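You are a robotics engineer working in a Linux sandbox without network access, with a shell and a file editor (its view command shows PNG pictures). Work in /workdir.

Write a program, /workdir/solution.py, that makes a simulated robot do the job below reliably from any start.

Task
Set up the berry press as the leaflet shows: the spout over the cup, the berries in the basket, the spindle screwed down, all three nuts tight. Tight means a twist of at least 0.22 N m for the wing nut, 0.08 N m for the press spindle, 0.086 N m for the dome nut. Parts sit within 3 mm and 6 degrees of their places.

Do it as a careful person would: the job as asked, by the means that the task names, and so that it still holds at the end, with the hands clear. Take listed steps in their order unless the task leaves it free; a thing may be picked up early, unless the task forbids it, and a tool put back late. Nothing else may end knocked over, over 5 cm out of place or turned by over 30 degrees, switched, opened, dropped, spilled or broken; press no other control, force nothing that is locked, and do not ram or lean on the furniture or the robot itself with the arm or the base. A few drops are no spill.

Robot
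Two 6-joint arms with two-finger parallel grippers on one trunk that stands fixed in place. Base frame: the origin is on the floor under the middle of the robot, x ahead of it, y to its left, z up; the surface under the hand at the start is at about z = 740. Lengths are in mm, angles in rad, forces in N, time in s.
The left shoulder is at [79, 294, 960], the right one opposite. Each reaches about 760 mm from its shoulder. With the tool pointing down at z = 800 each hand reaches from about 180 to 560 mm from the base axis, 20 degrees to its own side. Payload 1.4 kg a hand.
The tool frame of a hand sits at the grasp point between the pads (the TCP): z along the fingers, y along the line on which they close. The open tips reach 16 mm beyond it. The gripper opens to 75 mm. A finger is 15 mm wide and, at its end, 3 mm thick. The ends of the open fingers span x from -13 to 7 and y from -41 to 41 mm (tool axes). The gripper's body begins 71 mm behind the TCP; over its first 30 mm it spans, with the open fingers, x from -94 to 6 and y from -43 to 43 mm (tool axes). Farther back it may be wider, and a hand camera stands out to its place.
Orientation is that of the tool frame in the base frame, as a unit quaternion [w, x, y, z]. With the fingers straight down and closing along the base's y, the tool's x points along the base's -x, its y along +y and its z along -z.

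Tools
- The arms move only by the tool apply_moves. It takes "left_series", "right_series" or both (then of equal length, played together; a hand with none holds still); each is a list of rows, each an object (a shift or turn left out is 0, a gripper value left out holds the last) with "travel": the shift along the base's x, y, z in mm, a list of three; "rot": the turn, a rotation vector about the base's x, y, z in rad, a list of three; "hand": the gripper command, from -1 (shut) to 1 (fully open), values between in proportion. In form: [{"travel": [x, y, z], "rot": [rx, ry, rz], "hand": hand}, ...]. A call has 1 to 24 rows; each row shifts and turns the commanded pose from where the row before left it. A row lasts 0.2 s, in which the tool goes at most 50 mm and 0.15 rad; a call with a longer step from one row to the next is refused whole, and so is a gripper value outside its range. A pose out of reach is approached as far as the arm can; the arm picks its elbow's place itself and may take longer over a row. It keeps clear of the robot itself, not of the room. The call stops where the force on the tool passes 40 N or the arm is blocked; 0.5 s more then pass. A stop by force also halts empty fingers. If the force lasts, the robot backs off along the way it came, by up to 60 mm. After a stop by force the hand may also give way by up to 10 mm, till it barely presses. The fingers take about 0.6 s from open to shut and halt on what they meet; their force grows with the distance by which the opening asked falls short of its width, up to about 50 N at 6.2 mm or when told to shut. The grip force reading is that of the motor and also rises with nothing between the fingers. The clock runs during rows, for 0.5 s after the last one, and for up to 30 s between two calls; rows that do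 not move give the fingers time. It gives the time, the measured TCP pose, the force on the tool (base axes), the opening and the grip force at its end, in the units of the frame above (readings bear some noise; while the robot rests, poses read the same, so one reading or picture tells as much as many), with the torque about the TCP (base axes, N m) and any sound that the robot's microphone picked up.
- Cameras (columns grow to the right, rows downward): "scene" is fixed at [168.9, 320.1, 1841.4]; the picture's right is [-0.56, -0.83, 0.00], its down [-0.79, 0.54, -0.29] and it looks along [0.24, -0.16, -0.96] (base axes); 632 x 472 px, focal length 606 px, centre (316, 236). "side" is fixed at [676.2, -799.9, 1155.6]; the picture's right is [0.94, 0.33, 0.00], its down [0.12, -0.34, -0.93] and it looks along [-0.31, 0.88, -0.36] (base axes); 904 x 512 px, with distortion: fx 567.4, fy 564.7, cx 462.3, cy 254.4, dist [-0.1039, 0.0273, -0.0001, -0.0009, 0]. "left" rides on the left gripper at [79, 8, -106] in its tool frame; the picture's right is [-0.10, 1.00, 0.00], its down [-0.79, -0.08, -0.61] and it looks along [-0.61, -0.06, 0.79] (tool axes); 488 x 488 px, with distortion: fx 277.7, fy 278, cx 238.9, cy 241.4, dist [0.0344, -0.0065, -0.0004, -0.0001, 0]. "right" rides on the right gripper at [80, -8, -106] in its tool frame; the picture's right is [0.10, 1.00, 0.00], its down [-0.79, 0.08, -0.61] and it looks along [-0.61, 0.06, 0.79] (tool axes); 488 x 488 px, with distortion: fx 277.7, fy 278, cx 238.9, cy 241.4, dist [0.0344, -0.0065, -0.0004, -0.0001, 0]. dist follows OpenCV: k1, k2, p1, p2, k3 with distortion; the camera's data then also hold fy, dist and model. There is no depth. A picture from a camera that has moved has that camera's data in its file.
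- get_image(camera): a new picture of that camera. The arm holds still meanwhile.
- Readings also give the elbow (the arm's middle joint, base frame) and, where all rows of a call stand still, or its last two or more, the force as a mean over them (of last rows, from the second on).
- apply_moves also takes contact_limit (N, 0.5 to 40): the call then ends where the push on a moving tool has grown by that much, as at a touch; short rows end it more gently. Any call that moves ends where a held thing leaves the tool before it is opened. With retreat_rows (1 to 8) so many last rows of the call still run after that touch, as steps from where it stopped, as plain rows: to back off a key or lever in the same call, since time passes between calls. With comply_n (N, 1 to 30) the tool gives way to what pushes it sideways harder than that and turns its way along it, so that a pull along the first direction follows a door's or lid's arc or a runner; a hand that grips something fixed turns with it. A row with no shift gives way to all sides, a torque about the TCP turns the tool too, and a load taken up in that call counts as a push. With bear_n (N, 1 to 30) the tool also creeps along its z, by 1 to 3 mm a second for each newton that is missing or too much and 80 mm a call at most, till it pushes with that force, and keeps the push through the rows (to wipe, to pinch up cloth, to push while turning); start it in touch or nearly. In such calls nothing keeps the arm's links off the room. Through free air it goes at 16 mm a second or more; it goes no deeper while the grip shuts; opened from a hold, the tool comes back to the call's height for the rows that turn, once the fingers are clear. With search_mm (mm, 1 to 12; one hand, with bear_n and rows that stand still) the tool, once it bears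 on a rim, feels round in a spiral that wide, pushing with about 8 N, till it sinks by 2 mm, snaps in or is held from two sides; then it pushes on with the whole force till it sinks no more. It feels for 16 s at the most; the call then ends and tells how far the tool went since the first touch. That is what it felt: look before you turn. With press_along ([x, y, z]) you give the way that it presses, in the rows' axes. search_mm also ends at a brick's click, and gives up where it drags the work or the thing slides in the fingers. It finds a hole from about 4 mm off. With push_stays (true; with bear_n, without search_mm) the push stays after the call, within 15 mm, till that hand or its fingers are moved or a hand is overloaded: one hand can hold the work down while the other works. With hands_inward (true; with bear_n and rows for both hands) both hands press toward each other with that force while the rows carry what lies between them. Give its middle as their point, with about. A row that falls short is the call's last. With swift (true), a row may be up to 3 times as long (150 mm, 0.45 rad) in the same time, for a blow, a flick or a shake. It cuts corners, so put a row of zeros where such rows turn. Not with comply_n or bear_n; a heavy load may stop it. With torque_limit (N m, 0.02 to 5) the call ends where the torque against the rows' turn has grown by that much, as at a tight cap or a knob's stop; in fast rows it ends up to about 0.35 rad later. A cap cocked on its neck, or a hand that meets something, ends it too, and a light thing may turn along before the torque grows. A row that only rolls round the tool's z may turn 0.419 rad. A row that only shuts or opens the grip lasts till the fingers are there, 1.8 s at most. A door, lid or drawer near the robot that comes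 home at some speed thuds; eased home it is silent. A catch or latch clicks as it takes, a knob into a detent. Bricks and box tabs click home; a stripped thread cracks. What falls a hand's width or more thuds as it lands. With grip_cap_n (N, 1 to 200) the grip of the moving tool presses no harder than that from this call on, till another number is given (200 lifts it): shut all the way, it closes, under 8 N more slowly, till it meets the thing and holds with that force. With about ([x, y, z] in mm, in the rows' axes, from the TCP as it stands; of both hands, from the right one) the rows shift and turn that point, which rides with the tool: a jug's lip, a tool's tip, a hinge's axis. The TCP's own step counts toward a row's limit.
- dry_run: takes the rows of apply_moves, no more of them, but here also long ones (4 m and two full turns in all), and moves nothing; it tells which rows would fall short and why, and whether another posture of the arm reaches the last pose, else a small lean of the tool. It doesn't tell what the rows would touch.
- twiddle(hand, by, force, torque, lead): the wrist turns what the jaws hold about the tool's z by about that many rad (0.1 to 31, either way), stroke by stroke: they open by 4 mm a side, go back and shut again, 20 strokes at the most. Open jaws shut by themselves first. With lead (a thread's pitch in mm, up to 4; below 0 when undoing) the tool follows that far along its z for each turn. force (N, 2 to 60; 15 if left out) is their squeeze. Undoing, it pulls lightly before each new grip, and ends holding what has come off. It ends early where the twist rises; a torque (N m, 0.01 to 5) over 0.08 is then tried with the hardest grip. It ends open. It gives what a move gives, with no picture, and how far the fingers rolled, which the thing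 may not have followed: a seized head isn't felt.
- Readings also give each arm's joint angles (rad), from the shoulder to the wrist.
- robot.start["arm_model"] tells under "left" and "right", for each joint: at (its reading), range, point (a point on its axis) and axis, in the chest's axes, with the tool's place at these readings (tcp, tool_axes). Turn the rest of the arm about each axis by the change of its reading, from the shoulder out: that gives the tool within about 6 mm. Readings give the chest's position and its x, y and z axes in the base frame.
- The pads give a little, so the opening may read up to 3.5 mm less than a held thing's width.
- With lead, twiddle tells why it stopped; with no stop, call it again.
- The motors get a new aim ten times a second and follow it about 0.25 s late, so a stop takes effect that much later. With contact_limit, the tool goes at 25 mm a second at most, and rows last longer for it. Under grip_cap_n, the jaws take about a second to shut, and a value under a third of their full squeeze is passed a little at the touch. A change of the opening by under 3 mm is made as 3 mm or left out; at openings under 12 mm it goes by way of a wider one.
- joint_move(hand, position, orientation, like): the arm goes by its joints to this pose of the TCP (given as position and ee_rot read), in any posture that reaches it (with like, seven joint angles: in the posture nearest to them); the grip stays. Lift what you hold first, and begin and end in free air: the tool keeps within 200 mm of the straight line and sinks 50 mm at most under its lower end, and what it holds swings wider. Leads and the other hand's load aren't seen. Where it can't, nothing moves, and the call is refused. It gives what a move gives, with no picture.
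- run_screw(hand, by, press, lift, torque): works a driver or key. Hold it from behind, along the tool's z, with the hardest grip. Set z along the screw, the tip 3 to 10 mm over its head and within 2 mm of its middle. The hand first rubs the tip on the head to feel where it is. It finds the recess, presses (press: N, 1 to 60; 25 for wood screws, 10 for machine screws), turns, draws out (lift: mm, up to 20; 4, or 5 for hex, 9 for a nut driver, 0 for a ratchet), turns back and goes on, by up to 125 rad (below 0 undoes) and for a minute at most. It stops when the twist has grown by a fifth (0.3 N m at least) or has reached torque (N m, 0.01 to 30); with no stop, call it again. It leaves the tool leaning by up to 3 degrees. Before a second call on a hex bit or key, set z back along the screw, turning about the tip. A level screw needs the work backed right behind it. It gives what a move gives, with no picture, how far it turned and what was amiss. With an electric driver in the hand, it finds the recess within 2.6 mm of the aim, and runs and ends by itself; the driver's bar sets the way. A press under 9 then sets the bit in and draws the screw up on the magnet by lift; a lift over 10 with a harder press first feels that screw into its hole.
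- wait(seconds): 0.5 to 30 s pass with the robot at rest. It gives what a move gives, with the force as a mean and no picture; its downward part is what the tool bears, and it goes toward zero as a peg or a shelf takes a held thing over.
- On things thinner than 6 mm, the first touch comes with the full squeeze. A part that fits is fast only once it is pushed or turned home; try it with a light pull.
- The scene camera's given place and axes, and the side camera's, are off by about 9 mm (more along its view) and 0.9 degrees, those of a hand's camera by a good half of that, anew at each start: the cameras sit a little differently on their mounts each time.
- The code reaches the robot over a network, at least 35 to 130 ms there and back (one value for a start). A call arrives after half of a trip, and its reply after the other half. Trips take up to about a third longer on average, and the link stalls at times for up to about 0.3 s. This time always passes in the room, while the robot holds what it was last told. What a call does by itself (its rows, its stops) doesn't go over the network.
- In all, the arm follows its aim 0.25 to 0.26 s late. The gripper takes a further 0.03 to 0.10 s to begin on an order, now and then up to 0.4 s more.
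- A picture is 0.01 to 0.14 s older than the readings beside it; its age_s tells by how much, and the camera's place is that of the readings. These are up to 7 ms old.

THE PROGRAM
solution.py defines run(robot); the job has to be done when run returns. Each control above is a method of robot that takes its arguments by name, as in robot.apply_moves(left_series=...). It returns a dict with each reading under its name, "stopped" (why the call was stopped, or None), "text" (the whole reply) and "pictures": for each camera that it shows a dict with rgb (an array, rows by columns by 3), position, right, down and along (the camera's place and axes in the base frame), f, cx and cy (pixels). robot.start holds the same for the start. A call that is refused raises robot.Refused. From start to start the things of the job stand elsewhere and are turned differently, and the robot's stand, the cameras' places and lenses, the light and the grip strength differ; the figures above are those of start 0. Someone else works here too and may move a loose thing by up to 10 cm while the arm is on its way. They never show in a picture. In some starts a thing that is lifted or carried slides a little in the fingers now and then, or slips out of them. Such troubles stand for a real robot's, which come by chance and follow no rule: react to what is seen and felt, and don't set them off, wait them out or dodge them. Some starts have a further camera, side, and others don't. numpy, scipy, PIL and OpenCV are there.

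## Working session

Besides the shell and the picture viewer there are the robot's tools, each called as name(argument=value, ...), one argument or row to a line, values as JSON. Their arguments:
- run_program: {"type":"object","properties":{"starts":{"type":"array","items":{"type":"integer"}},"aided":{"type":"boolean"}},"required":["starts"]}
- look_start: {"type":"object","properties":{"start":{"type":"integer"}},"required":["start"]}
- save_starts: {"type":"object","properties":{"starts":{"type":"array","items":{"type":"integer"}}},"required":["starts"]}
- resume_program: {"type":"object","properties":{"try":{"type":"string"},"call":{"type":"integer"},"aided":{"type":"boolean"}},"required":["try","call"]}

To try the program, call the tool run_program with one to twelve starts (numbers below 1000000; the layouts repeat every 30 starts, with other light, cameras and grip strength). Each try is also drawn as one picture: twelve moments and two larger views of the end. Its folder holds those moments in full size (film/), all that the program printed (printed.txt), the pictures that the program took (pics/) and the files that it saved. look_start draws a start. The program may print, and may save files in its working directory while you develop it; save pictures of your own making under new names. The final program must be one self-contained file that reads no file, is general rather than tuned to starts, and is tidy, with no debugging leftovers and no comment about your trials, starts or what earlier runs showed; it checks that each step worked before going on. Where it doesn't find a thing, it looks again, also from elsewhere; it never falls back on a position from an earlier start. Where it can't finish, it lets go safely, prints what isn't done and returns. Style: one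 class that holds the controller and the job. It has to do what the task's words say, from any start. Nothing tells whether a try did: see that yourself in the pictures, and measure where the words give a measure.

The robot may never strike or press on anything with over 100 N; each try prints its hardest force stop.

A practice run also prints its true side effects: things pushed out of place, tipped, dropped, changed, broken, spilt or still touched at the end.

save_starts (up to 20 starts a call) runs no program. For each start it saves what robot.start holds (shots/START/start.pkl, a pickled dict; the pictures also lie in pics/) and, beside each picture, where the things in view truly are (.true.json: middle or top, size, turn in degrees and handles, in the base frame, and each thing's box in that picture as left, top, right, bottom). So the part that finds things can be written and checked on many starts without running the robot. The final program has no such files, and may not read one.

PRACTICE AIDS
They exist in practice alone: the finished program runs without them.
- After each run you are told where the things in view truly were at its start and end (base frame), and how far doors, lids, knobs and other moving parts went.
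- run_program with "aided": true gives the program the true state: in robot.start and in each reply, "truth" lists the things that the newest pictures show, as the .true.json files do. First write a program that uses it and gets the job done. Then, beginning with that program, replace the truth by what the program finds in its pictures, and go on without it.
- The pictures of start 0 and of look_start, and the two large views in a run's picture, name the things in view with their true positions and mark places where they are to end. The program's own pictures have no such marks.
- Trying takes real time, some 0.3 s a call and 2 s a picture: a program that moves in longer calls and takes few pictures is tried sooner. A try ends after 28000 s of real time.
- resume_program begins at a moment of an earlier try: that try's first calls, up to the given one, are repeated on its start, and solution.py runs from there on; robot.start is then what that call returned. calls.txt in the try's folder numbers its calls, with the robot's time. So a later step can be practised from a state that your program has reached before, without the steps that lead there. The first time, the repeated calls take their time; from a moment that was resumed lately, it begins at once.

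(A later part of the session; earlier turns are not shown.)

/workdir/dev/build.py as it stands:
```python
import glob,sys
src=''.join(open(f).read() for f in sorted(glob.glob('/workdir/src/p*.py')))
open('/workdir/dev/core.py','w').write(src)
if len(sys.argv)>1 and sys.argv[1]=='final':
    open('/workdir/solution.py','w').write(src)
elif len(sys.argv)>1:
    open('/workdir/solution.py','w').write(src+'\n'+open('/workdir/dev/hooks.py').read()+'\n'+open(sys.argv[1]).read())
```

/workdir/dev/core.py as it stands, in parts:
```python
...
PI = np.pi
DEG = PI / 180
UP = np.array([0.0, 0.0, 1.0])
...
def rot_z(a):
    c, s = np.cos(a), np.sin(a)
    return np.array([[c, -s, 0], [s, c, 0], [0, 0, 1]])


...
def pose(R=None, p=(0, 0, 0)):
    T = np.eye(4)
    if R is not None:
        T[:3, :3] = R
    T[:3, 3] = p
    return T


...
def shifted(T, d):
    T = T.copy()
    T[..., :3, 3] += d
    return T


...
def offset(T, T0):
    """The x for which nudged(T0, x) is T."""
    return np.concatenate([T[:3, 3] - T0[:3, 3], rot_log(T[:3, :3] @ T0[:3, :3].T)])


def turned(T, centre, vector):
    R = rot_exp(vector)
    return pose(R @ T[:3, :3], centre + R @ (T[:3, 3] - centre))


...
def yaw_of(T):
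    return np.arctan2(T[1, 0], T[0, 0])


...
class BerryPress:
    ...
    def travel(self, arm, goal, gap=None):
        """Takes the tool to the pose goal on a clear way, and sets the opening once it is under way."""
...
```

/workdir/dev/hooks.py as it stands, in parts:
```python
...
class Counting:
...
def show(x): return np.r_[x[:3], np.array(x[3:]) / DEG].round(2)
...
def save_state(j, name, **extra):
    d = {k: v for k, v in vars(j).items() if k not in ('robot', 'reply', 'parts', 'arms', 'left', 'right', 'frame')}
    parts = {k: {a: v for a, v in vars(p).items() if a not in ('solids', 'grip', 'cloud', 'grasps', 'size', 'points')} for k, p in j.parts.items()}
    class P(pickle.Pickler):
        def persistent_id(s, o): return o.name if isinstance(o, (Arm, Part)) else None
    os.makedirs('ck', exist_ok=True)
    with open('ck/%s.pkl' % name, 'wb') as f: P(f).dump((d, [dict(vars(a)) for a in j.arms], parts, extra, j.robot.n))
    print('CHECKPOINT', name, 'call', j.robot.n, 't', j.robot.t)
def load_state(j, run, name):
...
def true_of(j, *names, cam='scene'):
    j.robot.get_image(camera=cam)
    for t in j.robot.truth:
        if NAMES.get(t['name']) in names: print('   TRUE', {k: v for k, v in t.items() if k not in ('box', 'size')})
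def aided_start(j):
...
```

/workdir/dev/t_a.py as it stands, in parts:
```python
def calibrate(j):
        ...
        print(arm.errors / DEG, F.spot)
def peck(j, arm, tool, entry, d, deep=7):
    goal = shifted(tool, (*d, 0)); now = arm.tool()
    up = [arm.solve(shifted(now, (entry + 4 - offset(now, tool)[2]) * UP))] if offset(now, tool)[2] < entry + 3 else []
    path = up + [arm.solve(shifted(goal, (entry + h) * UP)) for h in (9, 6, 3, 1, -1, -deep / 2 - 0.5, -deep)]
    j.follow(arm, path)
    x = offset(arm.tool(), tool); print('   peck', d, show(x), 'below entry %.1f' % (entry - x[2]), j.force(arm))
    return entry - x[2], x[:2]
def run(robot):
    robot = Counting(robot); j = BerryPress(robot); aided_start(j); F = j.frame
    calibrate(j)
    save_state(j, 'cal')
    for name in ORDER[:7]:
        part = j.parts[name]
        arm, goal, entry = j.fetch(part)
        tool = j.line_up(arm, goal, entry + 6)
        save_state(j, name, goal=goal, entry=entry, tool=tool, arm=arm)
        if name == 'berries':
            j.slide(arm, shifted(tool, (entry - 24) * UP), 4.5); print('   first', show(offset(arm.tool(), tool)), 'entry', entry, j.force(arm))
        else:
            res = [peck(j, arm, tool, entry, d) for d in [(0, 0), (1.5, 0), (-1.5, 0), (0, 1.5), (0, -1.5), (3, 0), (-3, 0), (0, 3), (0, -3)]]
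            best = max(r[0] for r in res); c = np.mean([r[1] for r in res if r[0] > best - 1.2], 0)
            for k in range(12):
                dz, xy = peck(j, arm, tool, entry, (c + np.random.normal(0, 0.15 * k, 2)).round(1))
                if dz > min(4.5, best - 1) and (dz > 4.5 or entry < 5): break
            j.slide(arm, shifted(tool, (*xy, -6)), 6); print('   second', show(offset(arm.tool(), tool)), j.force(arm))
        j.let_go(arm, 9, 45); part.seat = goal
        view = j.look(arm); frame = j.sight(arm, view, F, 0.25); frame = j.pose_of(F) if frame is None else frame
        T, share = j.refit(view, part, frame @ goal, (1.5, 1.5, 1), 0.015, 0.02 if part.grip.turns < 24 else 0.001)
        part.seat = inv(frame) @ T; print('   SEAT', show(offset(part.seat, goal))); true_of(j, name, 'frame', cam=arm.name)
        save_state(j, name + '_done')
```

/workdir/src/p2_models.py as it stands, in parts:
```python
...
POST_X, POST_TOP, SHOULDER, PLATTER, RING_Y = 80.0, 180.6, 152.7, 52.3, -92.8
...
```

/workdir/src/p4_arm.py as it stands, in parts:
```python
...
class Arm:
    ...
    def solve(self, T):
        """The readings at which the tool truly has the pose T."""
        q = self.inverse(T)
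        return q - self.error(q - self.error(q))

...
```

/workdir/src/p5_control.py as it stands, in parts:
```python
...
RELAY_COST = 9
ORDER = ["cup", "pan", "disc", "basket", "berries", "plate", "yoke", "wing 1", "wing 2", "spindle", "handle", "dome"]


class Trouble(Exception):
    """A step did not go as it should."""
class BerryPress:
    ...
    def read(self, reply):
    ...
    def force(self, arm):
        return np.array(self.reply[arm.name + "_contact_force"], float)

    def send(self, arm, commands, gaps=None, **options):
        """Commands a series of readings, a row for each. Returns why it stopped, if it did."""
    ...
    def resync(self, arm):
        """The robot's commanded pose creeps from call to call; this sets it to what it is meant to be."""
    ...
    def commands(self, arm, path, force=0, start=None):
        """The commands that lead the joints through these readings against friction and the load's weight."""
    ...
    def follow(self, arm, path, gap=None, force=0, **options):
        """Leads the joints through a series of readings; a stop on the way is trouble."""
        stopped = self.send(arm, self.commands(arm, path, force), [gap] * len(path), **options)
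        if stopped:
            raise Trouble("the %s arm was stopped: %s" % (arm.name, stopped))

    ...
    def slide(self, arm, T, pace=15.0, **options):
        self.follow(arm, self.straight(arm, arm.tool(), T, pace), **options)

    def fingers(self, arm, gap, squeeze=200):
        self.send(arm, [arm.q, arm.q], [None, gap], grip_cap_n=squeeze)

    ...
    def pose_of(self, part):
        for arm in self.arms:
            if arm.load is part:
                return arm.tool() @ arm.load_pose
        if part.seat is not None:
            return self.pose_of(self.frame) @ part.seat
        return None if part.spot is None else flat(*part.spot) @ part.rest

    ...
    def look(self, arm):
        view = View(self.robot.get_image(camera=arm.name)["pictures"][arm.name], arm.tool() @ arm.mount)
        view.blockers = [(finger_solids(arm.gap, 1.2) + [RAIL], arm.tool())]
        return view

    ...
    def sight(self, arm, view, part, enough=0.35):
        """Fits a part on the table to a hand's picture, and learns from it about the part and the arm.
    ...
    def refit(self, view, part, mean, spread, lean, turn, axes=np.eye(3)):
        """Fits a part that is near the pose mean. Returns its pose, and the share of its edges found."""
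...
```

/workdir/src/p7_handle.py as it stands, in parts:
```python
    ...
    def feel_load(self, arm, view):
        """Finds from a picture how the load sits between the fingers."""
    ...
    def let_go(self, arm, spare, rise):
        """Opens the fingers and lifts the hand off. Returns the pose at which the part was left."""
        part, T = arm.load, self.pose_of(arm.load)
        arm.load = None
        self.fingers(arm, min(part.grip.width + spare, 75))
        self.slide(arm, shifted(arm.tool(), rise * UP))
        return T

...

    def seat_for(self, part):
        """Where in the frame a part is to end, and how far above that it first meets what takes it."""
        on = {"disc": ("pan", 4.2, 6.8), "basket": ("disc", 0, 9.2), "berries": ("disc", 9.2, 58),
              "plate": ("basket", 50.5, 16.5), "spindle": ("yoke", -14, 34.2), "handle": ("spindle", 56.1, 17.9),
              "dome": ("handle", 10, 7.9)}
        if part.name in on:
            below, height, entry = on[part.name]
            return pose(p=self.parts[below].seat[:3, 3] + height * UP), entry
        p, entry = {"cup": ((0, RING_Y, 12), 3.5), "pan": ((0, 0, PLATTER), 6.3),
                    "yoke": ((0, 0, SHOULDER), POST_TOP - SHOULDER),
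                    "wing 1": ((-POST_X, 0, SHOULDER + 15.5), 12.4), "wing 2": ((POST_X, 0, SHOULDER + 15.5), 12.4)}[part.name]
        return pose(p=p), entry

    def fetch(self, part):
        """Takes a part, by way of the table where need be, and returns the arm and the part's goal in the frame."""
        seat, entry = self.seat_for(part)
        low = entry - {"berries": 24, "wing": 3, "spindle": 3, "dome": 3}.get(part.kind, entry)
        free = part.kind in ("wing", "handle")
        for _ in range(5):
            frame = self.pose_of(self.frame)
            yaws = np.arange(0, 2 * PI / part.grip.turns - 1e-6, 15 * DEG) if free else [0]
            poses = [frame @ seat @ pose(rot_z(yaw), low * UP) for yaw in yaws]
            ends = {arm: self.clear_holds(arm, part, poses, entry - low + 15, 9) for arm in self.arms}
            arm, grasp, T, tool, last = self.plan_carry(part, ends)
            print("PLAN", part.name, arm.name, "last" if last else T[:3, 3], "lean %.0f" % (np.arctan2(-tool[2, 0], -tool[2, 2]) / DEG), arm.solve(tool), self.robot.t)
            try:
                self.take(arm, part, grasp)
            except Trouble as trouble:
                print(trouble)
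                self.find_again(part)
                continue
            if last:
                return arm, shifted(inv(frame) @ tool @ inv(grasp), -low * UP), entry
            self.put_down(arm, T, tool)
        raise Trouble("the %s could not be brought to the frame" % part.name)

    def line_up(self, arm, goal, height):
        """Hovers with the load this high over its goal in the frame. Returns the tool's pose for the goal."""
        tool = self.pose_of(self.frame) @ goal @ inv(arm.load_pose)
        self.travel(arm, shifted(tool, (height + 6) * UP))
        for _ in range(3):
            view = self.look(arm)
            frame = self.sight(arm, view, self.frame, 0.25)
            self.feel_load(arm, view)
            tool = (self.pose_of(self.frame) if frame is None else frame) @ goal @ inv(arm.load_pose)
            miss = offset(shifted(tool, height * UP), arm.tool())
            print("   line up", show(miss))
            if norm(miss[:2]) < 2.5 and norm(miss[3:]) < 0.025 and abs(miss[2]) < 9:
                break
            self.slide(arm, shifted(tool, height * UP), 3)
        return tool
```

resume_program(
  try="016_start3",
  call=90,
  aided=true,
)

```text
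start 3: the program ran to its end; ended at 394 s after 119 calls; force stops 0; side effects: bp drain is still touched; picture: runs/018_start3/film.png
truly, at the start (base frame, mm): berry press frame middle [349.0, 38.0, 830.0], turned -3.0 degrees; enamel juice cup middle [533.0, 85.0, 757.0], turned -149.0 degrees; spouted juice pan middle [486.0, 301.0, 750.0], turned -91.0 degrees; grooved drain disc middle [346.0, 197.0, 745.0], turned 151.0 degrees; perforated press basket middle [282.0, 436.0, 774.0], turned -135.0 degrees; muslin berry parcel middle [468.0, 419.0, 761.0], turned -73.0 degrees; pressing plate middle [450.0, -276.0, 756.0], turned 24.0 degrees; press yoke middle [547.0, -153.0, 750.0], turned 107.0 degrees; cross handle middle [637.0, 37.0, 745.0], turned 99.0 degrees; wing nut middle [590.0, -360.0, 750.0], turned 31.0 degrees; wing nut middle [252.0, -229.0, 750.0], turned -120.0 degrees; press spindle middle [680.0, -113.0, 751.0], turned 18.0 degrees; dome nut middle [378.0, -286.0, 750.0], turned 36.0 degrees; spindle holder middle [445.0, -110.0, 753.0], turned -90.0 degrees; leaflet middle [723.0, 338.0, 873.0], turned -89.0 degrees
truly, at the end (base frame, mm): berry press frame middle [349.0, 38.0, 830.0], turned -3.0 degrees; enamel juice cup middle [347.0, -20.0, 769.0], turned 149.0 degrees; spouted juice pan middle [349.0, 57.0, 802.0], turned -4.0 degrees; grooved drain disc middle [350.0, 75.0, 807.0], turned 133.0 degrees; perforated press basket middle [282.0, 436.0, 774.0], turned -135.0 degrees; muslin berry parcel middle [468.0, 419.0, 761.0], turned -73.0 degrees; pressing plate middle [450.0, -276.0, 756.0], turned 24.0 degrees; press yoke middle [547.0, -153.0, 750.0], turned 107.0 degrees; cross handle middle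 [637.0, 37.0, 745.0], turned 99.0 degrees; wing nut middle [590.0, -360.0, 750.0], turned 31.0 degrees; wing nut middle [252.0, -229.0, 750.0], turned -120.0 degrees; press spindle middle [680.0, -113.0, 751.0], turned 18.0 degrees; dome nut middle [378.0, -286.0, 750.0], turned 36.0 degrees; spindle holder middle [445.0, -110.0, 753.0], turned -90.0 degrees; leaflet middle [723.0, 338.0, 873.0], turned -89.0 degrees
```

```bash
cd /workdir && cat runs/018*/out.txt | cut -c1-200
```

```text
   see 0094 frame share 0.67 chi 1.1 [-0.54 -0.75 -0.22 -0.14  0.21 -0.04]
   see 0094 disc share 0.60 chi 0.0 [ 0.02 -0.03 -0.01  0.06  0.16  0.  ]
   see 0094 pan share 0.68 chi 0.0 [ 0.05 -0.06  0.63 -0.01 -0.14 -0.61]
tool [-0.26 -0.53  0.73 -0.21 -0.1   0.03]
   see 0097 frame share 0.69 chi 0.6 [-0.03 -0.31 -0.23 -0.04  0.11 -0.1 ]
   see 0097 disc share 0.62 chi 0.0 [ 0.01 -0.07 -0.1  -0.05 -0.   -0.  ]
   see 0097 pan share 0.69 chi 0.0 [-0.01 -0.06  0.62 -0.01 -0.18 -0.54]
tool [ 0.04 -0.22  0.82 -0.07 -0.18 -0.03]
none (0, 0) [1.06 0.02 2.1 ] [ 1.06  0.02  2.1  -0.11 -0.26 -0.04] [-0.7  0.5  2.2] 51.2
none (2, 0) [ 1.16 -0.37  1.53] [ 1.16 -0.37  1.53 -0.    0.11  0.17] [0.3 0.7 1.2] 51.2
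none (-2, 0) [-0.72 -1.37  1.9 ] [-0.72 -1.37  1.9  -0.17 -0.36 -0.2 ] [ 0.6 -0.3  2. ] 51.2
none (0, 2) [0.45 0.49 2.74] [ 0.45  0.49  2.74 -0.31 -0.11  0.02] [ 0.1 -0.7  1.8] 51.2
none (0, -2) [-0.22 -1.66  1.82] [-0.22 -1.66  1.82  0.04 -0.05  0.1 ] [1.  1.  2.1] 51.2
none (2.5, 2.5) [2.25 0.81 3.83] [ 2.25  0.81  3.83 -0.24 -0.03 -0.07] [-0.8  0.   1.6] 51.2
A (0, 0) [ 0.58 -0.88  3.52] [-0.84 -1.08 -0.16 -0.06  0.02  0.18] [-1.3  1.7 -0.1] 51.2
A (2, 0) [2.66 0.24 3.71] [ 0.25 -0.48 -0.32  0.04  0.49 -0.11] [-2.5  1.1  0.1] 51.2
A (-2, 0) [-3.43 -0.53  5.56] [-4.53 -0.83  5.36  0.12  0.02 -0.07] [-1.6  2.8  2.8] 51.2
A (0, 2) [1.24 1.19 3.73] [ 0.05 -0.41 -0.8  -0.67  0.19  0.14] [-0.4  0.3  0.2] 51.2
A (0, -2) [-0.61 -2.26  2.33] [-1.23 -1.66 -1.26  0.02  0.07 -0.24] [-1.4  1.5  0.3] 51.2
A (2.5, 2.5) [2.72 2.77 5.26] [ 2.02  2.66  5.45 -0.25 -0.01  0.18] [-0.8  1.3  2.5] 51.2
B (0, 0) [ 0.37 -0.48  3.8 ] [-1.04 -1.   -1.41 -0.56  0.1  -0.09] [-1.5  1.3  0.9] 51.2
B (2, 0) [2.15 0.82 3.82] [ 0.25 -0.7  -1.47 -0.41  0.69 -0.06] [-3.6  2.5  0.8] 51.2
B (-2, 0) [-1.01 -1.87  2.3 ] [-1.03 -1.28 -1.29 -0.41 -0.47 -0.11] [-2.5  1.5  1.4] 51.2
B (0, 2) [0.85 0.79 3.12] [-1.03 -1.1  -1.24 -0.7  -0.23  0.11] [-1.9  1.4  1.8] 51.2
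B (0, -2) [-0.8  -2.76  3.34] [-1.23 -1.97 -1.32  0.05  0.48 -0.28] [-3.   2.   0.3] 51.2
B (2.5, 2.5) [2.51 3.37 5.12] [ 1.    3.15  4.97 -0.03  0.25  0.07] [-2.6  2.8  2.3] 51.2
D (0, 0) [ 0.27 -0.67  3.61] [-0.05 -0.96 -1.32  0.35  0.68 -0.21] [ 1.7 -1.3  3. ] 51.2
D (2, 0) [1.65 0.52 3.21] [ 0.15 -0.98 -1.4   0.02  0.65 -0.13] [ 0.3 -1.   2.3] 51.2
D (-2, 0) [-1.02 -1.38  2.63] [-0.74 -1.55 -1.56  0.25  0.24  0.24] [0.3 0.9 3.5] 51.2
D (0, 2) [0.43 1.47 3.35] [-0.05 -0.8  -1.28 -0.31  0.6  -0.21] [ 1.4 -0.2  2.2] 51.2
D (0, -2) [-0.01 -2.26  1.54] [-0.73 -2.14 -1.63  0.39  0.57  0.12] [-0.2  0.3  3. ] 51.2
D (2.5, 2.5) [2.41 2.77 5.06] [ 0.7   2.75  5.13  0.22  0.92 -0.08] [-0.9  2.2  4.2] 51.2
E (0, 0) [-0.02 -1.26  1.81] [-0.42 -1.36  0.51 -0.11 -0.27 -0.12] [-0.9  0.5  1.1] 51.2
E (2, 0) [2.35 0.63 3.31] [ 0.87 -1.08  1.48 -0.13  0.5   0.13] [-2.4  3.1  0.5] 51.2
E (-2, 0) [-2.65  0.07  5.26] [-1.64 -0.1   4.51 -0.01 -0.33 -0.04] [-1.6  3.   1.3] 51.2
E (0, 2) [1.15 0.81 3.11] [ 0.76 -0.88 -0.05 -0.32  0.03 -0.15] [-1.1  0.5 -0.2] 51.2
E (0, -2) [-0.01 -2.24  2.61] [-0.53 -1.26  1.01  0.2  -0.03  0.1 ] [-0.7  1.4  1. ] 51.2
E (2.5, 2.5) [2.13 1.78 4.16] [ 0.54  0.67  3.81 -0.53  0.35 -0.03] [-1.1  1.9  0.7] 51.2
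```

```bash
cd /workdir && python3 - <<'EOF'
s=open('src/p7_handle.py').read()
i=s.index("    def seat_for(")
j=s.index("    def fetch(")
s=s[:i]+'''    def seat_for(self, part):
        """Where in the frame a part is to end, and how far above that it first meets what takes it."""
        below, p, entry = SEATS[part.name]
        return pose(p=np.add(p, self.parts[below].seat[:3, 3] if below else 0)), entry

'''+s[j:]
i=s.index("    def line_up(")
s=s[:i]+'''    def look_at_press(self, arm, *names):
        """Finds the frame in a new picture, and these parts on it. Returns the view and the frame's pose."""
        view = self.look(arm)
        frame = self.sight(arm, view, self.frame, 0.25)
        frame = self.pose_of(self.frame) if frame is None else frame
        for part in (self.parts[name] for name in names if name):
            T, share = self.refit(view, part, frame @ part.seat, (1.2, 1.2, 0.5), 0.005, 0.01 if part.grip.turns < 24 else 0.001)
            if share > 0.3:
                part.seat[:2, 3] = (inv(frame) @ T)[:2, 3]
        return view, frame

    def line_up(self, arm, goal, height):
        """Hovers with the load this high over its seat, turned like goal. Returns the tool's pose for the seat."""
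        part = arm.load
        tool = self.pose_of(self.frame) @ goal @ inv(arm.load_pose)
        self.travel(arm, shifted(tool, height * UP))
        for _ in range(3):
            view, frame = self.look_at_press(arm, SEATS[part.name][0])
            self.feel_load(arm, view)
            tool = frame @ pose(goal[:3, :3], self.seat_for(part)[0][:3, 3]) @ inv(arm.load_pose)
            miss = offset(shifted(tool, height * UP), arm.tool())
            print("   line up", show(miss))
            if norm(miss[:2]) < 4 and norm(miss[3:]) < 0.035 and abs(miss[2]) < 6:
                break
            self.follow(arm, [arm.solve(shifted(tool, (height + h) * UP)) for h in (7, 4, 1.5, 0)])
        return tool

    def peck(self, arm, rim, depth=5):
        """Comes straight down from a little above the pose rim, and bears lightly on what is there."""
        now = arm.tool()
        if now[2, 3] < rim[2, 3] + 3:
            self.follow(arm, [arm.solve(shifted(now, (rim[2, 3] - now[2, 3] + h) * UP)) for h in (3, 9)])
            self.resync(arm)
        self.follow(arm, [arm.solve(shifted(rim, h * UP)) for h in (11, 7, 4, 1.5, -0.5, -0.6 * depth, -depth)])

    def wiggle(self, arm, radius, force, rock):
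        """Presses the load down while it circles and rocks a little."""
        T, centre, path = arm.tool(), self.pose_of(arm.load)[:3, 3], []
        for k in range(1, 18):
            u = min(k / 8, (17 - k) / 3, 1) * rot_z(k * 2 * PI / 6.5)[:, 0]
            path.append(arm.solve(shifted(turned(T, centre, rock * u), radius * u)))
        self.follow(arm, path, force=-force * UP)

    def work_in(self, arm, tool, entry, enough):
        """Feels the load into what takes it, till it has sunk far enough below the rim."""
        for radius, k in [(0, 0), *((2.5, k) for k in (0, 2, 4, 1, 3, 5)), *((4.5, k / 2) for k in range(12))]:
            self.peck(arm, shifted(tool, entry * UP + radius * rot_z(k * PI / 3)[:, 0]))
            x = offset(arm.tool(), tool)
            self.wiggle(arm, 3, 3, 1.5 * DEG)
            print("   work in", radius, k, show(x)[:3], show(offset(arm.tool(), tool)), "entry", entry, self.force(arm))
            if arm.tool()[2, 3] < tool[2, 3] + entry - enough:
                return
        raise Trouble("the %s does not go in" % arm.load.name)

    def sink(self, arm, tool, low):
        """Lowers the load till it is this high over its seat or goes no farther. Returns its height."""
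        for _ in range(4):
            before = arm.tool()[2, 3] - tool[2, 3]
            if before < low + 0.5:
                break
            self.slide(arm, shifted(arm.tool(), (low - before - 3) * UP), 6)
            x = offset(arm.tool(), tool)
            if arm.tool()[2, 3] - tool[2, 3] > low + 0.5:
                self.wiggle(arm, 1.5, 3, 1.5 * DEG)
            print("   sink", show(x)[:3], show(offset(arm.tool(), tool)), self.force(arm))
            if arm.tool()[2, 3] - tool[2, 3] > before - 1:
                break
        return arm.tool()[2, 3] - tool[2, 3]
'''
open('src/p7_handle.py','w').write(s)
s=open('src/p5_control.py').read()
s=s.replace('''ORDER = ["cup", "pan", "disc", "basket", "berries", "plate", "yoke", "wing 1", "wing 2", "spindle", "handle", "dome"]
''','''
# The leaflet's steps: the part that each one sits on, its place from there, and how high above that it enters.
SEATS = {
    "cup": (None, (0, RING_Y, 12), 3.5),
    "pan": (None, (0, 0, PLATTER), 6.3),
    "disc": ("pan", (0, 0, 4), 6.8),
    "basket": ("disc", (0, 0, 0), 9.2),
    "berries": ("basket", (0, 0, 9.2), 58),
    "plate": ("basket", (0, 0, 50.5), 16.5),
    "yoke": (None, (0, 0, SHOULDER), POST_TOP - SHOULDER),
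    "wing 1": (None, (-POST_X, 0, SHOULDER + 15.5), 12.4),
    "wing 2": (None, (POST_X, 0, SHOULDER + 15.5), 12.4),
    "spindle": ("yoke", (0, 0, -14), 34.2),
    "handle": ("spindle", (0, 0, 56.1), 17.9),
    "dome": ("spindle", (0, 0, 66.1), 7.9),
}
ORDER = list(SEATS)
''')
open('src/p5_control.py','w').write(s)
s=open('dev/t_a.py').read()
s=s[:s.index("def peck(")]+'''def run(robot):
    robot = Counting(robot); j = BerryPress(robot); aided_start(j); F = j.frame
    calibrate(j)
    save_state(j, 'cal')
    for name in ORDER[:8]:
        part = j.parts[name]
        arm, goal, entry = j.fetch(part)
        tool = j.line_up(arm, goal, entry + 11)
        save_state(j, name, goal=goal, entry=entry, tool=tool, arm=arm)
        if name == 'wing 1': break
        j.work_in(arm, tool, entry, {'cup': 0.5}.get(name, 4))
        j.sink(arm, tool, entry - 24 if name == 'berries' else 0)
        j.let_go(arm, 9, 45); part.seat = pose(goal[:3, :3], j.seat_for(part)[0][:3, 3]); goal = part.seat
        view, frame = j.look_at_press(arm)
        T, share = j.refit(view, part, frame @ goal, (1.5, 1.5, 2), 0.015, 0.02 if part.grip.turns < 24 else 0.001)
        print('   SEAT', show(offset(inv(frame) @ T, goal))); true_of(j, name, cam=arm.name)
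        save_state(j, name + '_done')
'''
open('dev/t_a.py','w').write(s)
EOF
python3 dev/build.py dev/t_a.py
```

```text
(no output)
```

run_program(
  starts=[3],
  aided=true,
)

```text
start 3: the program ran to its end; ended at 248 s after 152 calls; force stops 0; side effects: bp nut0 is still touched; picture: runs/019_start3/film.png
truly, at the start (base frame, mm): berry press frame middle [349.0, 38.0, 830.0], turned -3.0 degrees; enamel juice cup middle [533.0, 85.0, 757.0], turned -149.0 degrees; spouted juice pan middle [486.0, 301.0, 750.0], turned -91.0 degrees; grooved drain disc middle [346.0, 197.0, 745.0], turned 151.0 degrees; perforated press basket middle [282.0, 436.0, 774.0], turned -135.0 degrees; muslin berry parcel middle [468.0, 419.0, 761.0], turned -73.0 degrees; pressing plate middle [450.0, -276.0, 756.0], turned 24.0 degrees; press yoke middle [547.0, -153.0, 750.0], turned 107.0 degrees; cross handle middle [637.0, 37.0, 745.0], turned 99.0 degrees; wing nut middle [590.0, -360.0, 750.0], turned 31.0 degrees; wing nut middle [252.0, -229.0, 750.0], turned -120.0 degrees; press spindle middle [680.0, -113.0, 751.0], turned 18.0 degrees; dome nut middle [378.0, -286.0, 750.0], turned 36.0 degrees; spindle holder middle [445.0, -110.0, 753.0], turned -90.0 degrees; leaflet middle [723.0, 338.0, 873.0], turned -89.0 degrees
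truly, at the end (base frame, mm): berry press frame middle [349.0, 38.0, 830.0], turned -3.0 degrees; enamel juice cup middle [345.0, -19.0, 769.0], turned 148.0 degrees; spouted juice pan middle [349.0, 57.0, 802.0], turned -3.0 degrees; grooved drain disc middle [349.0, 73.0, 801.0], turned 87.0 degrees; perforated press basket middle [348.0, 73.0, 830.0], turned 176.0 degrees; muslin berry parcel middle [347.0, 76.0, 827.0], turned -123.0 degrees; pressing plate middle [348.0, 72.0, 864.0], turned 71.0 degrees; press yoke middle [351.0, 72.0, 902.0], turned -3.0 degrees; cross handle middle [637.0, 37.0, 745.0], turned 99.0 degrees; wing nut middle [272.0, 78.0, 937.0], turned 57.0 degrees; wing nut middle [252.0, -229.0, 750.0], turned -120.0 degrees; press spindle middle [680.0, -113.0, 751.0], turned 18.0 degrees; dome nut middle [378.0, -286.0, 750.0], turned 36.0 degrees; spindle holder middle [445.0, -110.0, 753.0], turned -90.0 degrees
```

```bash
cd /workdir && tail -n +12 runs/019*/out.txt | cut -c1-200 | grep -v "frame share"
```

```text
PLAN cup left last lean 15 [ 0.86  0.73  1.62  0.58  1.43 -0.77] 30.4
   see 0025 cup share 0.69 chi 1.0 [-2.3   0.21 -3.06  0.2   0.27 -0.25]
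   at grasp [ 0.94  0.73  1.76 -0.18  0.13  0.22]
   gap 45.5 [-0.16  0.12  0.98 -0.15  0.24  0.22] [ 0.8 -0.3  0.4]
   see 0030 cup share 0.53 chi 0.0 [ 0.06 -0.73 -0.14 -0.43  0.    0.  ]
   line up [-0.44 -0.85  0.09  0.06 -0.04  0.33]
CHECKPOINT cup call 30 t 47.9
   work in 0 0 [ 0.2  -0.54  0.57] [-1.32 -0.06  0.31  0.13  0.1   0.07] entry 3.5 [-2.3  3.2  4.3]
   see 0035 cup share 0.67 chi 0.0 [-0.26  1.04  0.62  0.83  0.24  0.  ]
   SEAT [-0.31  1.02  0.62  0.82  0.28 -0.  ]
   TRUE {'name': 'enamel juice cup', 'centre': [345.0, -19.0, 769.0], 'yaw': 148.0, 'tilt': 0, 'foot_top_z': [752.0, 786.0]}
CHECKPOINT cup_done call 36 t 57.1
PLAN pan left last lean 15 [0.6  0.35 2.08 0.51 1.8  0.77] 57.1
   see 0039 pan share 0.49 chi 2.3 [-5.11  5.67 -1.27 -0.14 -0.06 -1.8 ]
   at grasp [-0.94  0.2   0.28  0.07  0.13  0.05]
   gap 3.2 [-0.54 -0.38  1.05  0.25 -0.03 -0.09] [ 0.7  0.  -0.5]
   see 0044 pan share 0.67 chi 0.0 [-0.12  0.65 -0.68 -1.41  0.57  0.01]
   line up [-0.31 -4.79  2.4   0.92 -0.98 -0.03]
   see 0046 pan share 0.67 chi 0.0 [-0.01  0.05  0.06 -0.07  0.03  0.  ]
   line up [ 2.88 -3.25  2.27 -0.53 -0.35 -0.  ]
   see 0048 pan share 0.66 chi 0.0 [ 0.    0.01  0.01  0.01 -0.01 -0.  ]
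   line up [ 2.34 -1.34  1.77 -0.5  -0.33  0.15]
CHECKPOINT pan call 48 t 77.0
   work in 0 0 [0.21 0.92 0.38] [-0.3   0.63 -0.41  0.46  0.44  0.08] entry 6.3 [-0.2 -0.2  1.7]
   see 0053 pan share 0.68 chi 0.0 [-0.29  0.73 -0.22  0.08  0.16  0.16]
   SEAT [-0.32  0.71 -0.21  0.07  0.17  0.16]
   TRUE {'name': 'spouted juice pan', 'centre': [349.0, 57.0, 802.0], 'yaw': -2.0, 'tilt': 0, 'foot_top_z': [792.0, 812.0]}
CHECKPOINT pan_done call 54 t 86.3
PLAN disc left last lean 15 [ 0.69  0.46  1.92  0.54  1.45 -0.68] 86.3
   see 0057 disc share 0.64 chi 4.6 [-12.58  -2.85  -1.66   0.11   0.43   0.08]
   see 0059 disc share 0.67 chi 1.5 [-1.96 -0.44 -1.06  0.08  0.23  0.01]
   at grasp [-1.1  -1.17 -0.46  0.06 -0.02 -0.2 ]
   gap 49.8 [-0.99 -1.37 -0.15 -0.05 -0.01 -0.22] [-0.1  0.1 -0.2]
   see 0064 pan share 0.68 chi 0.0 [-0.4   0.67  0.3   0.14  0.02 -0.4 ]
   see 0064 disc share 0.61 chi 0.0 [ 0.18 -0.93 -0.62 -0.5  -0.23 -0.  ]
   line up [-0.09  1.17  0.76  0.38  0.38 -0.13]
CHECKPOINT disc call 64 t 99.8
   work in 0 0 [1.22 1.06 2.81] [-0.08  0.15 -0.23  0.03  0.15  0.08] entry 6.8 [-2.   1.2  1.4]
   see 0069 disc share 0.74 chi 0.0 [ 0.   -0.47 -0.6   0.58  0.22  0.  ]
   SEAT [ 0.03 -0.47 -0.6   0.57  0.24  0.  ]
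   TRUE {'name': 'grooved drain disc', 'centre': [350.0, 74.0, 801.0], 'yaw': 87.0, 'tilt': 0, 'foot_top_z': [796.0, 806.0]}
CHECKPOINT disc_done call 70 t 108.8
PLAN basket left last lean 15 [0.7  0.38 1.88 0.61 1.7  0.35] 108.8
   see 0073 basket share 0.60 chi 2.3 [-10.8    7.38  -0.48   0.08   0.27  -0.28]
   see 0075 basket share 0.59 chi 0.8 [-0.81  0.18 -0.38  0.12  0.21 -0.32]
   at grasp [-1.24 -0.56 -1.56 -0.14  0.3  -0.31]
   gap 59.5 [-1.34 -0.36 -1.36 -0.15  0.29 -0.17] [-0.3  0.  -0.2]
   see 0080 disc share 0.90 chi 0.0 [ 0.63  0.26  0.05 -0.    0.01 -0.  ]
   see 0080 basket share 0.64 chi 0.0 [ 0.2   0.69 -0.46  1.09  0.14 -0.  ]
   line up [ 0.69 -0.72  3.04 -1.53 -0.51 -0.24]
CHECKPOINT basket call 80 t 125.5
   work in 0 0 [-0.12  1.3   2.84] [-0.93  1.19 -0.3   0.35  0.98 -0.29] entry 9.2 [-2.1  1.7  0. ]
   see 0085 basket share 0.68 chi 0.0 [-0.52  1.09  0.42 -0.09 -0.28  0.  ]
   SEAT [-0.57  1.06  0.42 -0.08 -0.29 -0.  ]
   TRUE {'name': 'perforated press basket', 'centre': [350.0, 75.0, 830.0], 'yaw': 177.0, 'tilt': 0, 'foot_top_z': [796.0, 864.0]}
CHECKPOINT basket_done call 86 t 134.5
PLAN berries left last lean 15 [0.69 0.33 1.82 0.71 1.64 0.09] 134.5
   see 0089 berries share 0.32 chi 1.1 [-10.8    0.25   0.06  -0.     0.02   0.03]
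   at grasp [-0.68  0.46  0.53 -0.05  0.25 -0.21]
   gap 47.2 [-0.57  0.16  0.83 -0.05  0.25 -0.21] [-1.4 -0.2  0.3]
   see 0094 basket share 0.59 chi 0.0 [-0.68  0.99  0.21 -0.09 -0.24 -0.  ]
   see 0094 berries share 0.47 chi 0.0 [ 0.5  -0.17 -0.88  0.    0.26 -0.  ]
   line up [-0.37  2.03  1.93 -0.12 -0.35 -0.26]
CHECKPOINT berries call 94 t 150.7
   work in 0 0 [ 0.48  1.07 52.58] [-4.24  4.   43.75  1.32  1.91 -0.19] entry 58 [-1.   1.2 -0.9]
   sink [-3.87  4.01 34.47] [-3.87  4.01 34.47  1.23  2.05 -0.1 ] [ 1.1 -0.4  4.6]
   see 0100 berries share 0.48 chi 0.0 [-0.82 -0.64 -0.46  0.09 -0.12  0.  ]
   SEAT [-0.79 -0.67 -0.46  0.1  -0.11 -0.  ]
   TRUE {'name': 'muslin berry parcel', 'centre': [347.0, 78.0, 827.0], 'yaw': -124.0, 'tilt': 0, 'foot_top_z': [806.0, 848.0]}
CHECKPOINT berries_done call 101 t 160.9
PLAN plate right last lean 15 [ 0.9   0.74  1.19  0.94  1.54 -0.03] 160.9
   see 0105 plate share 0.54 chi 4.7 [-12.79   3.43  -2.19  -0.14   0.46   0.75]
   see 0107 plate share 0.57 chi 1.0 [-1.2  -0.21 -1.04 -0.16  0.19  0.41]
   at grasp [-1.23  0.53 -0.49 -0.06  0.33  0.34]
   gap 21.0 [-1.04  0.43 -0.19 -0.04  0.33  0.23] [-1.   0.5 -0.4]
   see 0113 basket share 0.57 chi 0.0 [-0.47  0.65  0.17  0.12 -0.04 -0.  ]
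   see 0113 plate share 0.66 chi 0.0 [ 0.3  -0.02 -0.38 -0.29 -0.52 -0.  ]
   line up [-1.35  2.05 -0.45  0.41  0.8   0.26]
CHECKPOINT plate call 113 t 180.0
   work in 0 0 [ 0.8  -1.   11.58] [ 0.19 -2.94  2.05 -0.86  0.78 -0.06] entry 16.5 [3.8 5.  1.2]
   sink [ 0.18 -2.04  0.95] [ 0.38 -3.04  1.12 -0.55  1.21 -0.15] [2.6 3.3 3.4]
   see 0120 plate share 0.43 chi 0.0 [-0.23 -1.01 -0.2  -0.09 -0.24 -0.  ]
   SEAT [-0.18 -1.02 -0.2  -0.08 -0.24  0.  ]
   TRUE {'name': 'pressing plate', 'centre': [348.0, 72.0, 864.0], 'yaw': 71.0, 'tilt': 0, 'foot_top_z': [848.0, 880.0]}
CHECKPOINT plate_done call 121 t 194.4
PLAN yoke right last lean 15 [0.96 0.69 1.14 1.17 1.78 1.06] 194.4
   see 0124 yoke share 0.77 chi 7.1 [-2.19 -5.09 -3.38 -0.52  0.24  0.93]
   at grasp [-3.33 -2.16 -0.75 -0.38  0.57  0.04]
   gap 23.8 [-1.75 -1.14 -0.65 -0.16  0.09  0.14] [-0.2  0.9  1.1]
   see 0129 yoke share 0.74 chi 0.0 [ 1.08 -0.19  0.89 -0.05 -0.22 -0.18]
   line up [ 1.36  0.64 10.22  1.2  -0.8  -0.09]
   see 0131 yoke share 0.73 chi 0.0 [-0.02 -0.01 -0.05 -0.09  0.11  0.05]
   line up [ 0.93  0.78 10.83  1.09 -1.17  0.01]
   see 0133 yoke share 0.73 chi 0.0 [-0.01 -0.02  0.   -0.1   0.02  0.  ]
   line up [ 1.17  0.66 11.32  1.21 -1.15 -0.1 ]
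CHECKPOINT yoke call 134 t 214.8
   work in 0 0 [-1.91 -0.54  9.99] [-1.05 -1.17  2.6  -1.64  1.16 -0.19] entry 27.900000000000006 [2.6 3.9 1.4]
   sink [-0.16 -0.27  0.69] [ 0.05 -0.87  0.39 -1.64  1.05 -0.19] [2.7 3.6 2.6]
   see 0143 yoke share 0.74 chi 0.0 [ 0.61 -0.71  0.74  0.21 -0.16 -0.19]
   SEAT [ 0.64 -0.68  0.75  0.21 -0.15 -0.19]
   TRUE {'name': 'press yoke', 'centre': [351.0, 72.0, 902.0], 'yaw': -3.0, 'tilt': 0, 'foot_top_z': [892.0, 913.0]}
CHECKPOINT yoke_done call 144 t 230.8
PLAN wing 1 right last lean 15 [1.06 0.53 1.3  1.04 1.58 0.12] 230.8
   see 0147 wing 1 share 0.67 chi 2.1 [-2.39 -3.83 -1.94  0.03  0.31  0.96]
   at grasp [-0.75 -0.31  0.06 -0.02 -0.01  0.13]
   gap 16.8 [ 0.35  0.1  -0.04 -0.11 -0.15  0.22] [ 1.8 -0.1  0.2]
   see 0152 wing 1 share 0.60 chi 0.0 [ 0.09  0.57 -0.82 -0.11 -0.17  0.27]
   line up [-1.11 -2.03  3.59  0.48  0.3   0.02]
CHECKPOINT wing 1 call 152 t 247.8
```

```bash
cd /workdir
cat > dev/t_b.py <<'EOF'
def twist(j, arm): return np.array(j.reply[arm.name + '_moment'])[2]
def turn(j, arm, centre, angle, force, rise=0, step=0.14, T=None, **o):
    T = arm.tool() if T is None else T; n = int(abs(angle) / step) + 1
    path = [arm.solve(shifted(turned(T, centre, angle * k / n * UP), rise * k / n * UP)) for k in range(1, n + 1)]
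    return j.send(arm, j.commands(arm, path, -force * UP), **o)
def run(robot):
    robot = Counting(robot); j = BerryPress(robot); e = load_state(j, '019_start3', 'wing 1')
    arm, goal, entry, tool = e['arm'], e['goal'], e['entry'], e['tool']; j.resync(arm); part = arm.load
    goal = goal @ pose(rot_z(90 * DEG))
    tool = j.line_up(arm, goal, entry + 14); print(arm.q)
    c = (tool @ arm.load_pose)[:3, 3]
    def rep(tag):
        P = j.pose_of(part); print(tag, 'pos', P[:3, 3] - c, 'lean', (P[:2, 2] / DEG), 'yaw %.0f' % (yaw_of(P) / DEG), 'F', j.force(arm), 'M', j.reply[arm.name + '_moment'], 'gap', arm.gap, 'q6 %.2f' % arm.q[5], robot.t)
    j.peck(arm, shifted(tool, entry * UP)); rep('peck')
    j.wiggle(arm, 3, 3, 1.5 * DEG); rep('wiggle'); j.look_at_press(arm)
    save_state(j, 'on', tool=tool, arm=arm, c=c)
    for s in range(7):
        for k in range(4):
            turn(j, arm, j.pose_of(part)[:3, 3], -45 * DEG, 2); rep('turn')
        T = arm.tool(); P = j.pose_of(part)
        if s == 0:
            j.follow(arm, [arm.q] * 3, force=6 * UP); rep('pull'); j.follow(arm, [arm.solve(T)] * 3); rep('back')
        j.fingers(arm, 50); view, frame = j.look_at_press(arm); true_of(j, 'wing', cam=arm.name)
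        turn(j, arm, c, 180 * DEG, 0, T=shifted(T, [*(c - P[:3, 3])[:2], 0]), step=0.25, swift=True); j.resync(arm); rep('returned')
        j.fingers(arm, 0); rep('shut')
EOF
python3 dev/build.py dev/t_b.py
```

```text
(no output)
```

resume_program(
  try="019_start3",
  call=152,
  aided=true,
)

```text
start 3: the program ran to its end; ended at 357 s after 78 calls; force stops 0; side effects: bp nut0 is still touched; picture: runs/020_start3/film.png
truly, at the start (base frame, mm): berry press frame middle [349.0, 38.0, 830.0], turned -3.0 degrees; enamel juice cup middle [533.0, 85.0, 757.0], turned -149.0 degrees; spouted juice pan middle [486.0, 301.0, 750.0], turned -91.0 degrees; grooved drain disc middle [346.0, 197.0, 745.0], turned 151.0 degrees; perforated press basket middle [282.0, 436.0, 774.0], turned -135.0 degrees; muslin berry parcel middle [468.0, 419.0, 761.0], turned -73.0 degrees; pressing plate middle [450.0, -276.0, 756.0], turned 24.0 degrees; press yoke middle [547.0, -153.0, 750.0], turned 107.0 degrees; cross handle middle [637.0, 37.0, 745.0], turned 99.0 degrees; wing nut middle [590.0, -360.0, 750.0], turned 31.0 degrees; wing nut middle [252.0, -229.0, 750.0], turned -120.0 degrees; press spindle middle [680.0, -113.0, 751.0], turned 18.0 degrees; dome nut middle [378.0, -286.0, 750.0], turned 36.0 degrees; spindle holder middle [445.0, -110.0, 753.0], turned -90.0 degrees; leaflet middle [723.0, 338.0, 873.0], turned -89.0 degrees
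truly, at the end (base frame, mm): berry press frame middle [349.0, 38.0, 830.0], turned -3.0 degrees; enamel juice cup middle [345.0, -19.0, 769.0], turned 148.0 degrees; spouted juice pan middle [349.0, 57.0, 802.0], turned -3.0 degrees; grooved drain disc middle [349.0, 73.0, 801.0], turned 87.0 degrees; perforated press basket middle [348.0, 73.0, 830.0], turned 176.0 degrees; muslin berry parcel middle [347.0, 76.0, 827.0], turned -123.0 degrees; pressing plate middle [348.0, 72.0, 864.0], turned 71.0 degrees; press yoke middle [351.0, 72.0, 902.0], turned -3.0 degrees; cross handle middle [637.0, 37.0, 745.0], turned 99.0 degrees; wing nut middle [271.0, 77.0, 922.0], turned -19.0 degrees; wing nut middle [252.0, -229.0, 750.0], turned -120.0 degrees; press spindle middle [680.0, -113.0, 751.0], turned 18.0 degrees; dome nut middle [378.0, -286.0, 750.0], turned 36.0 degrees; spindle holder middle [445.0, -110.0, 753.0], turned -90.0 degrees
```

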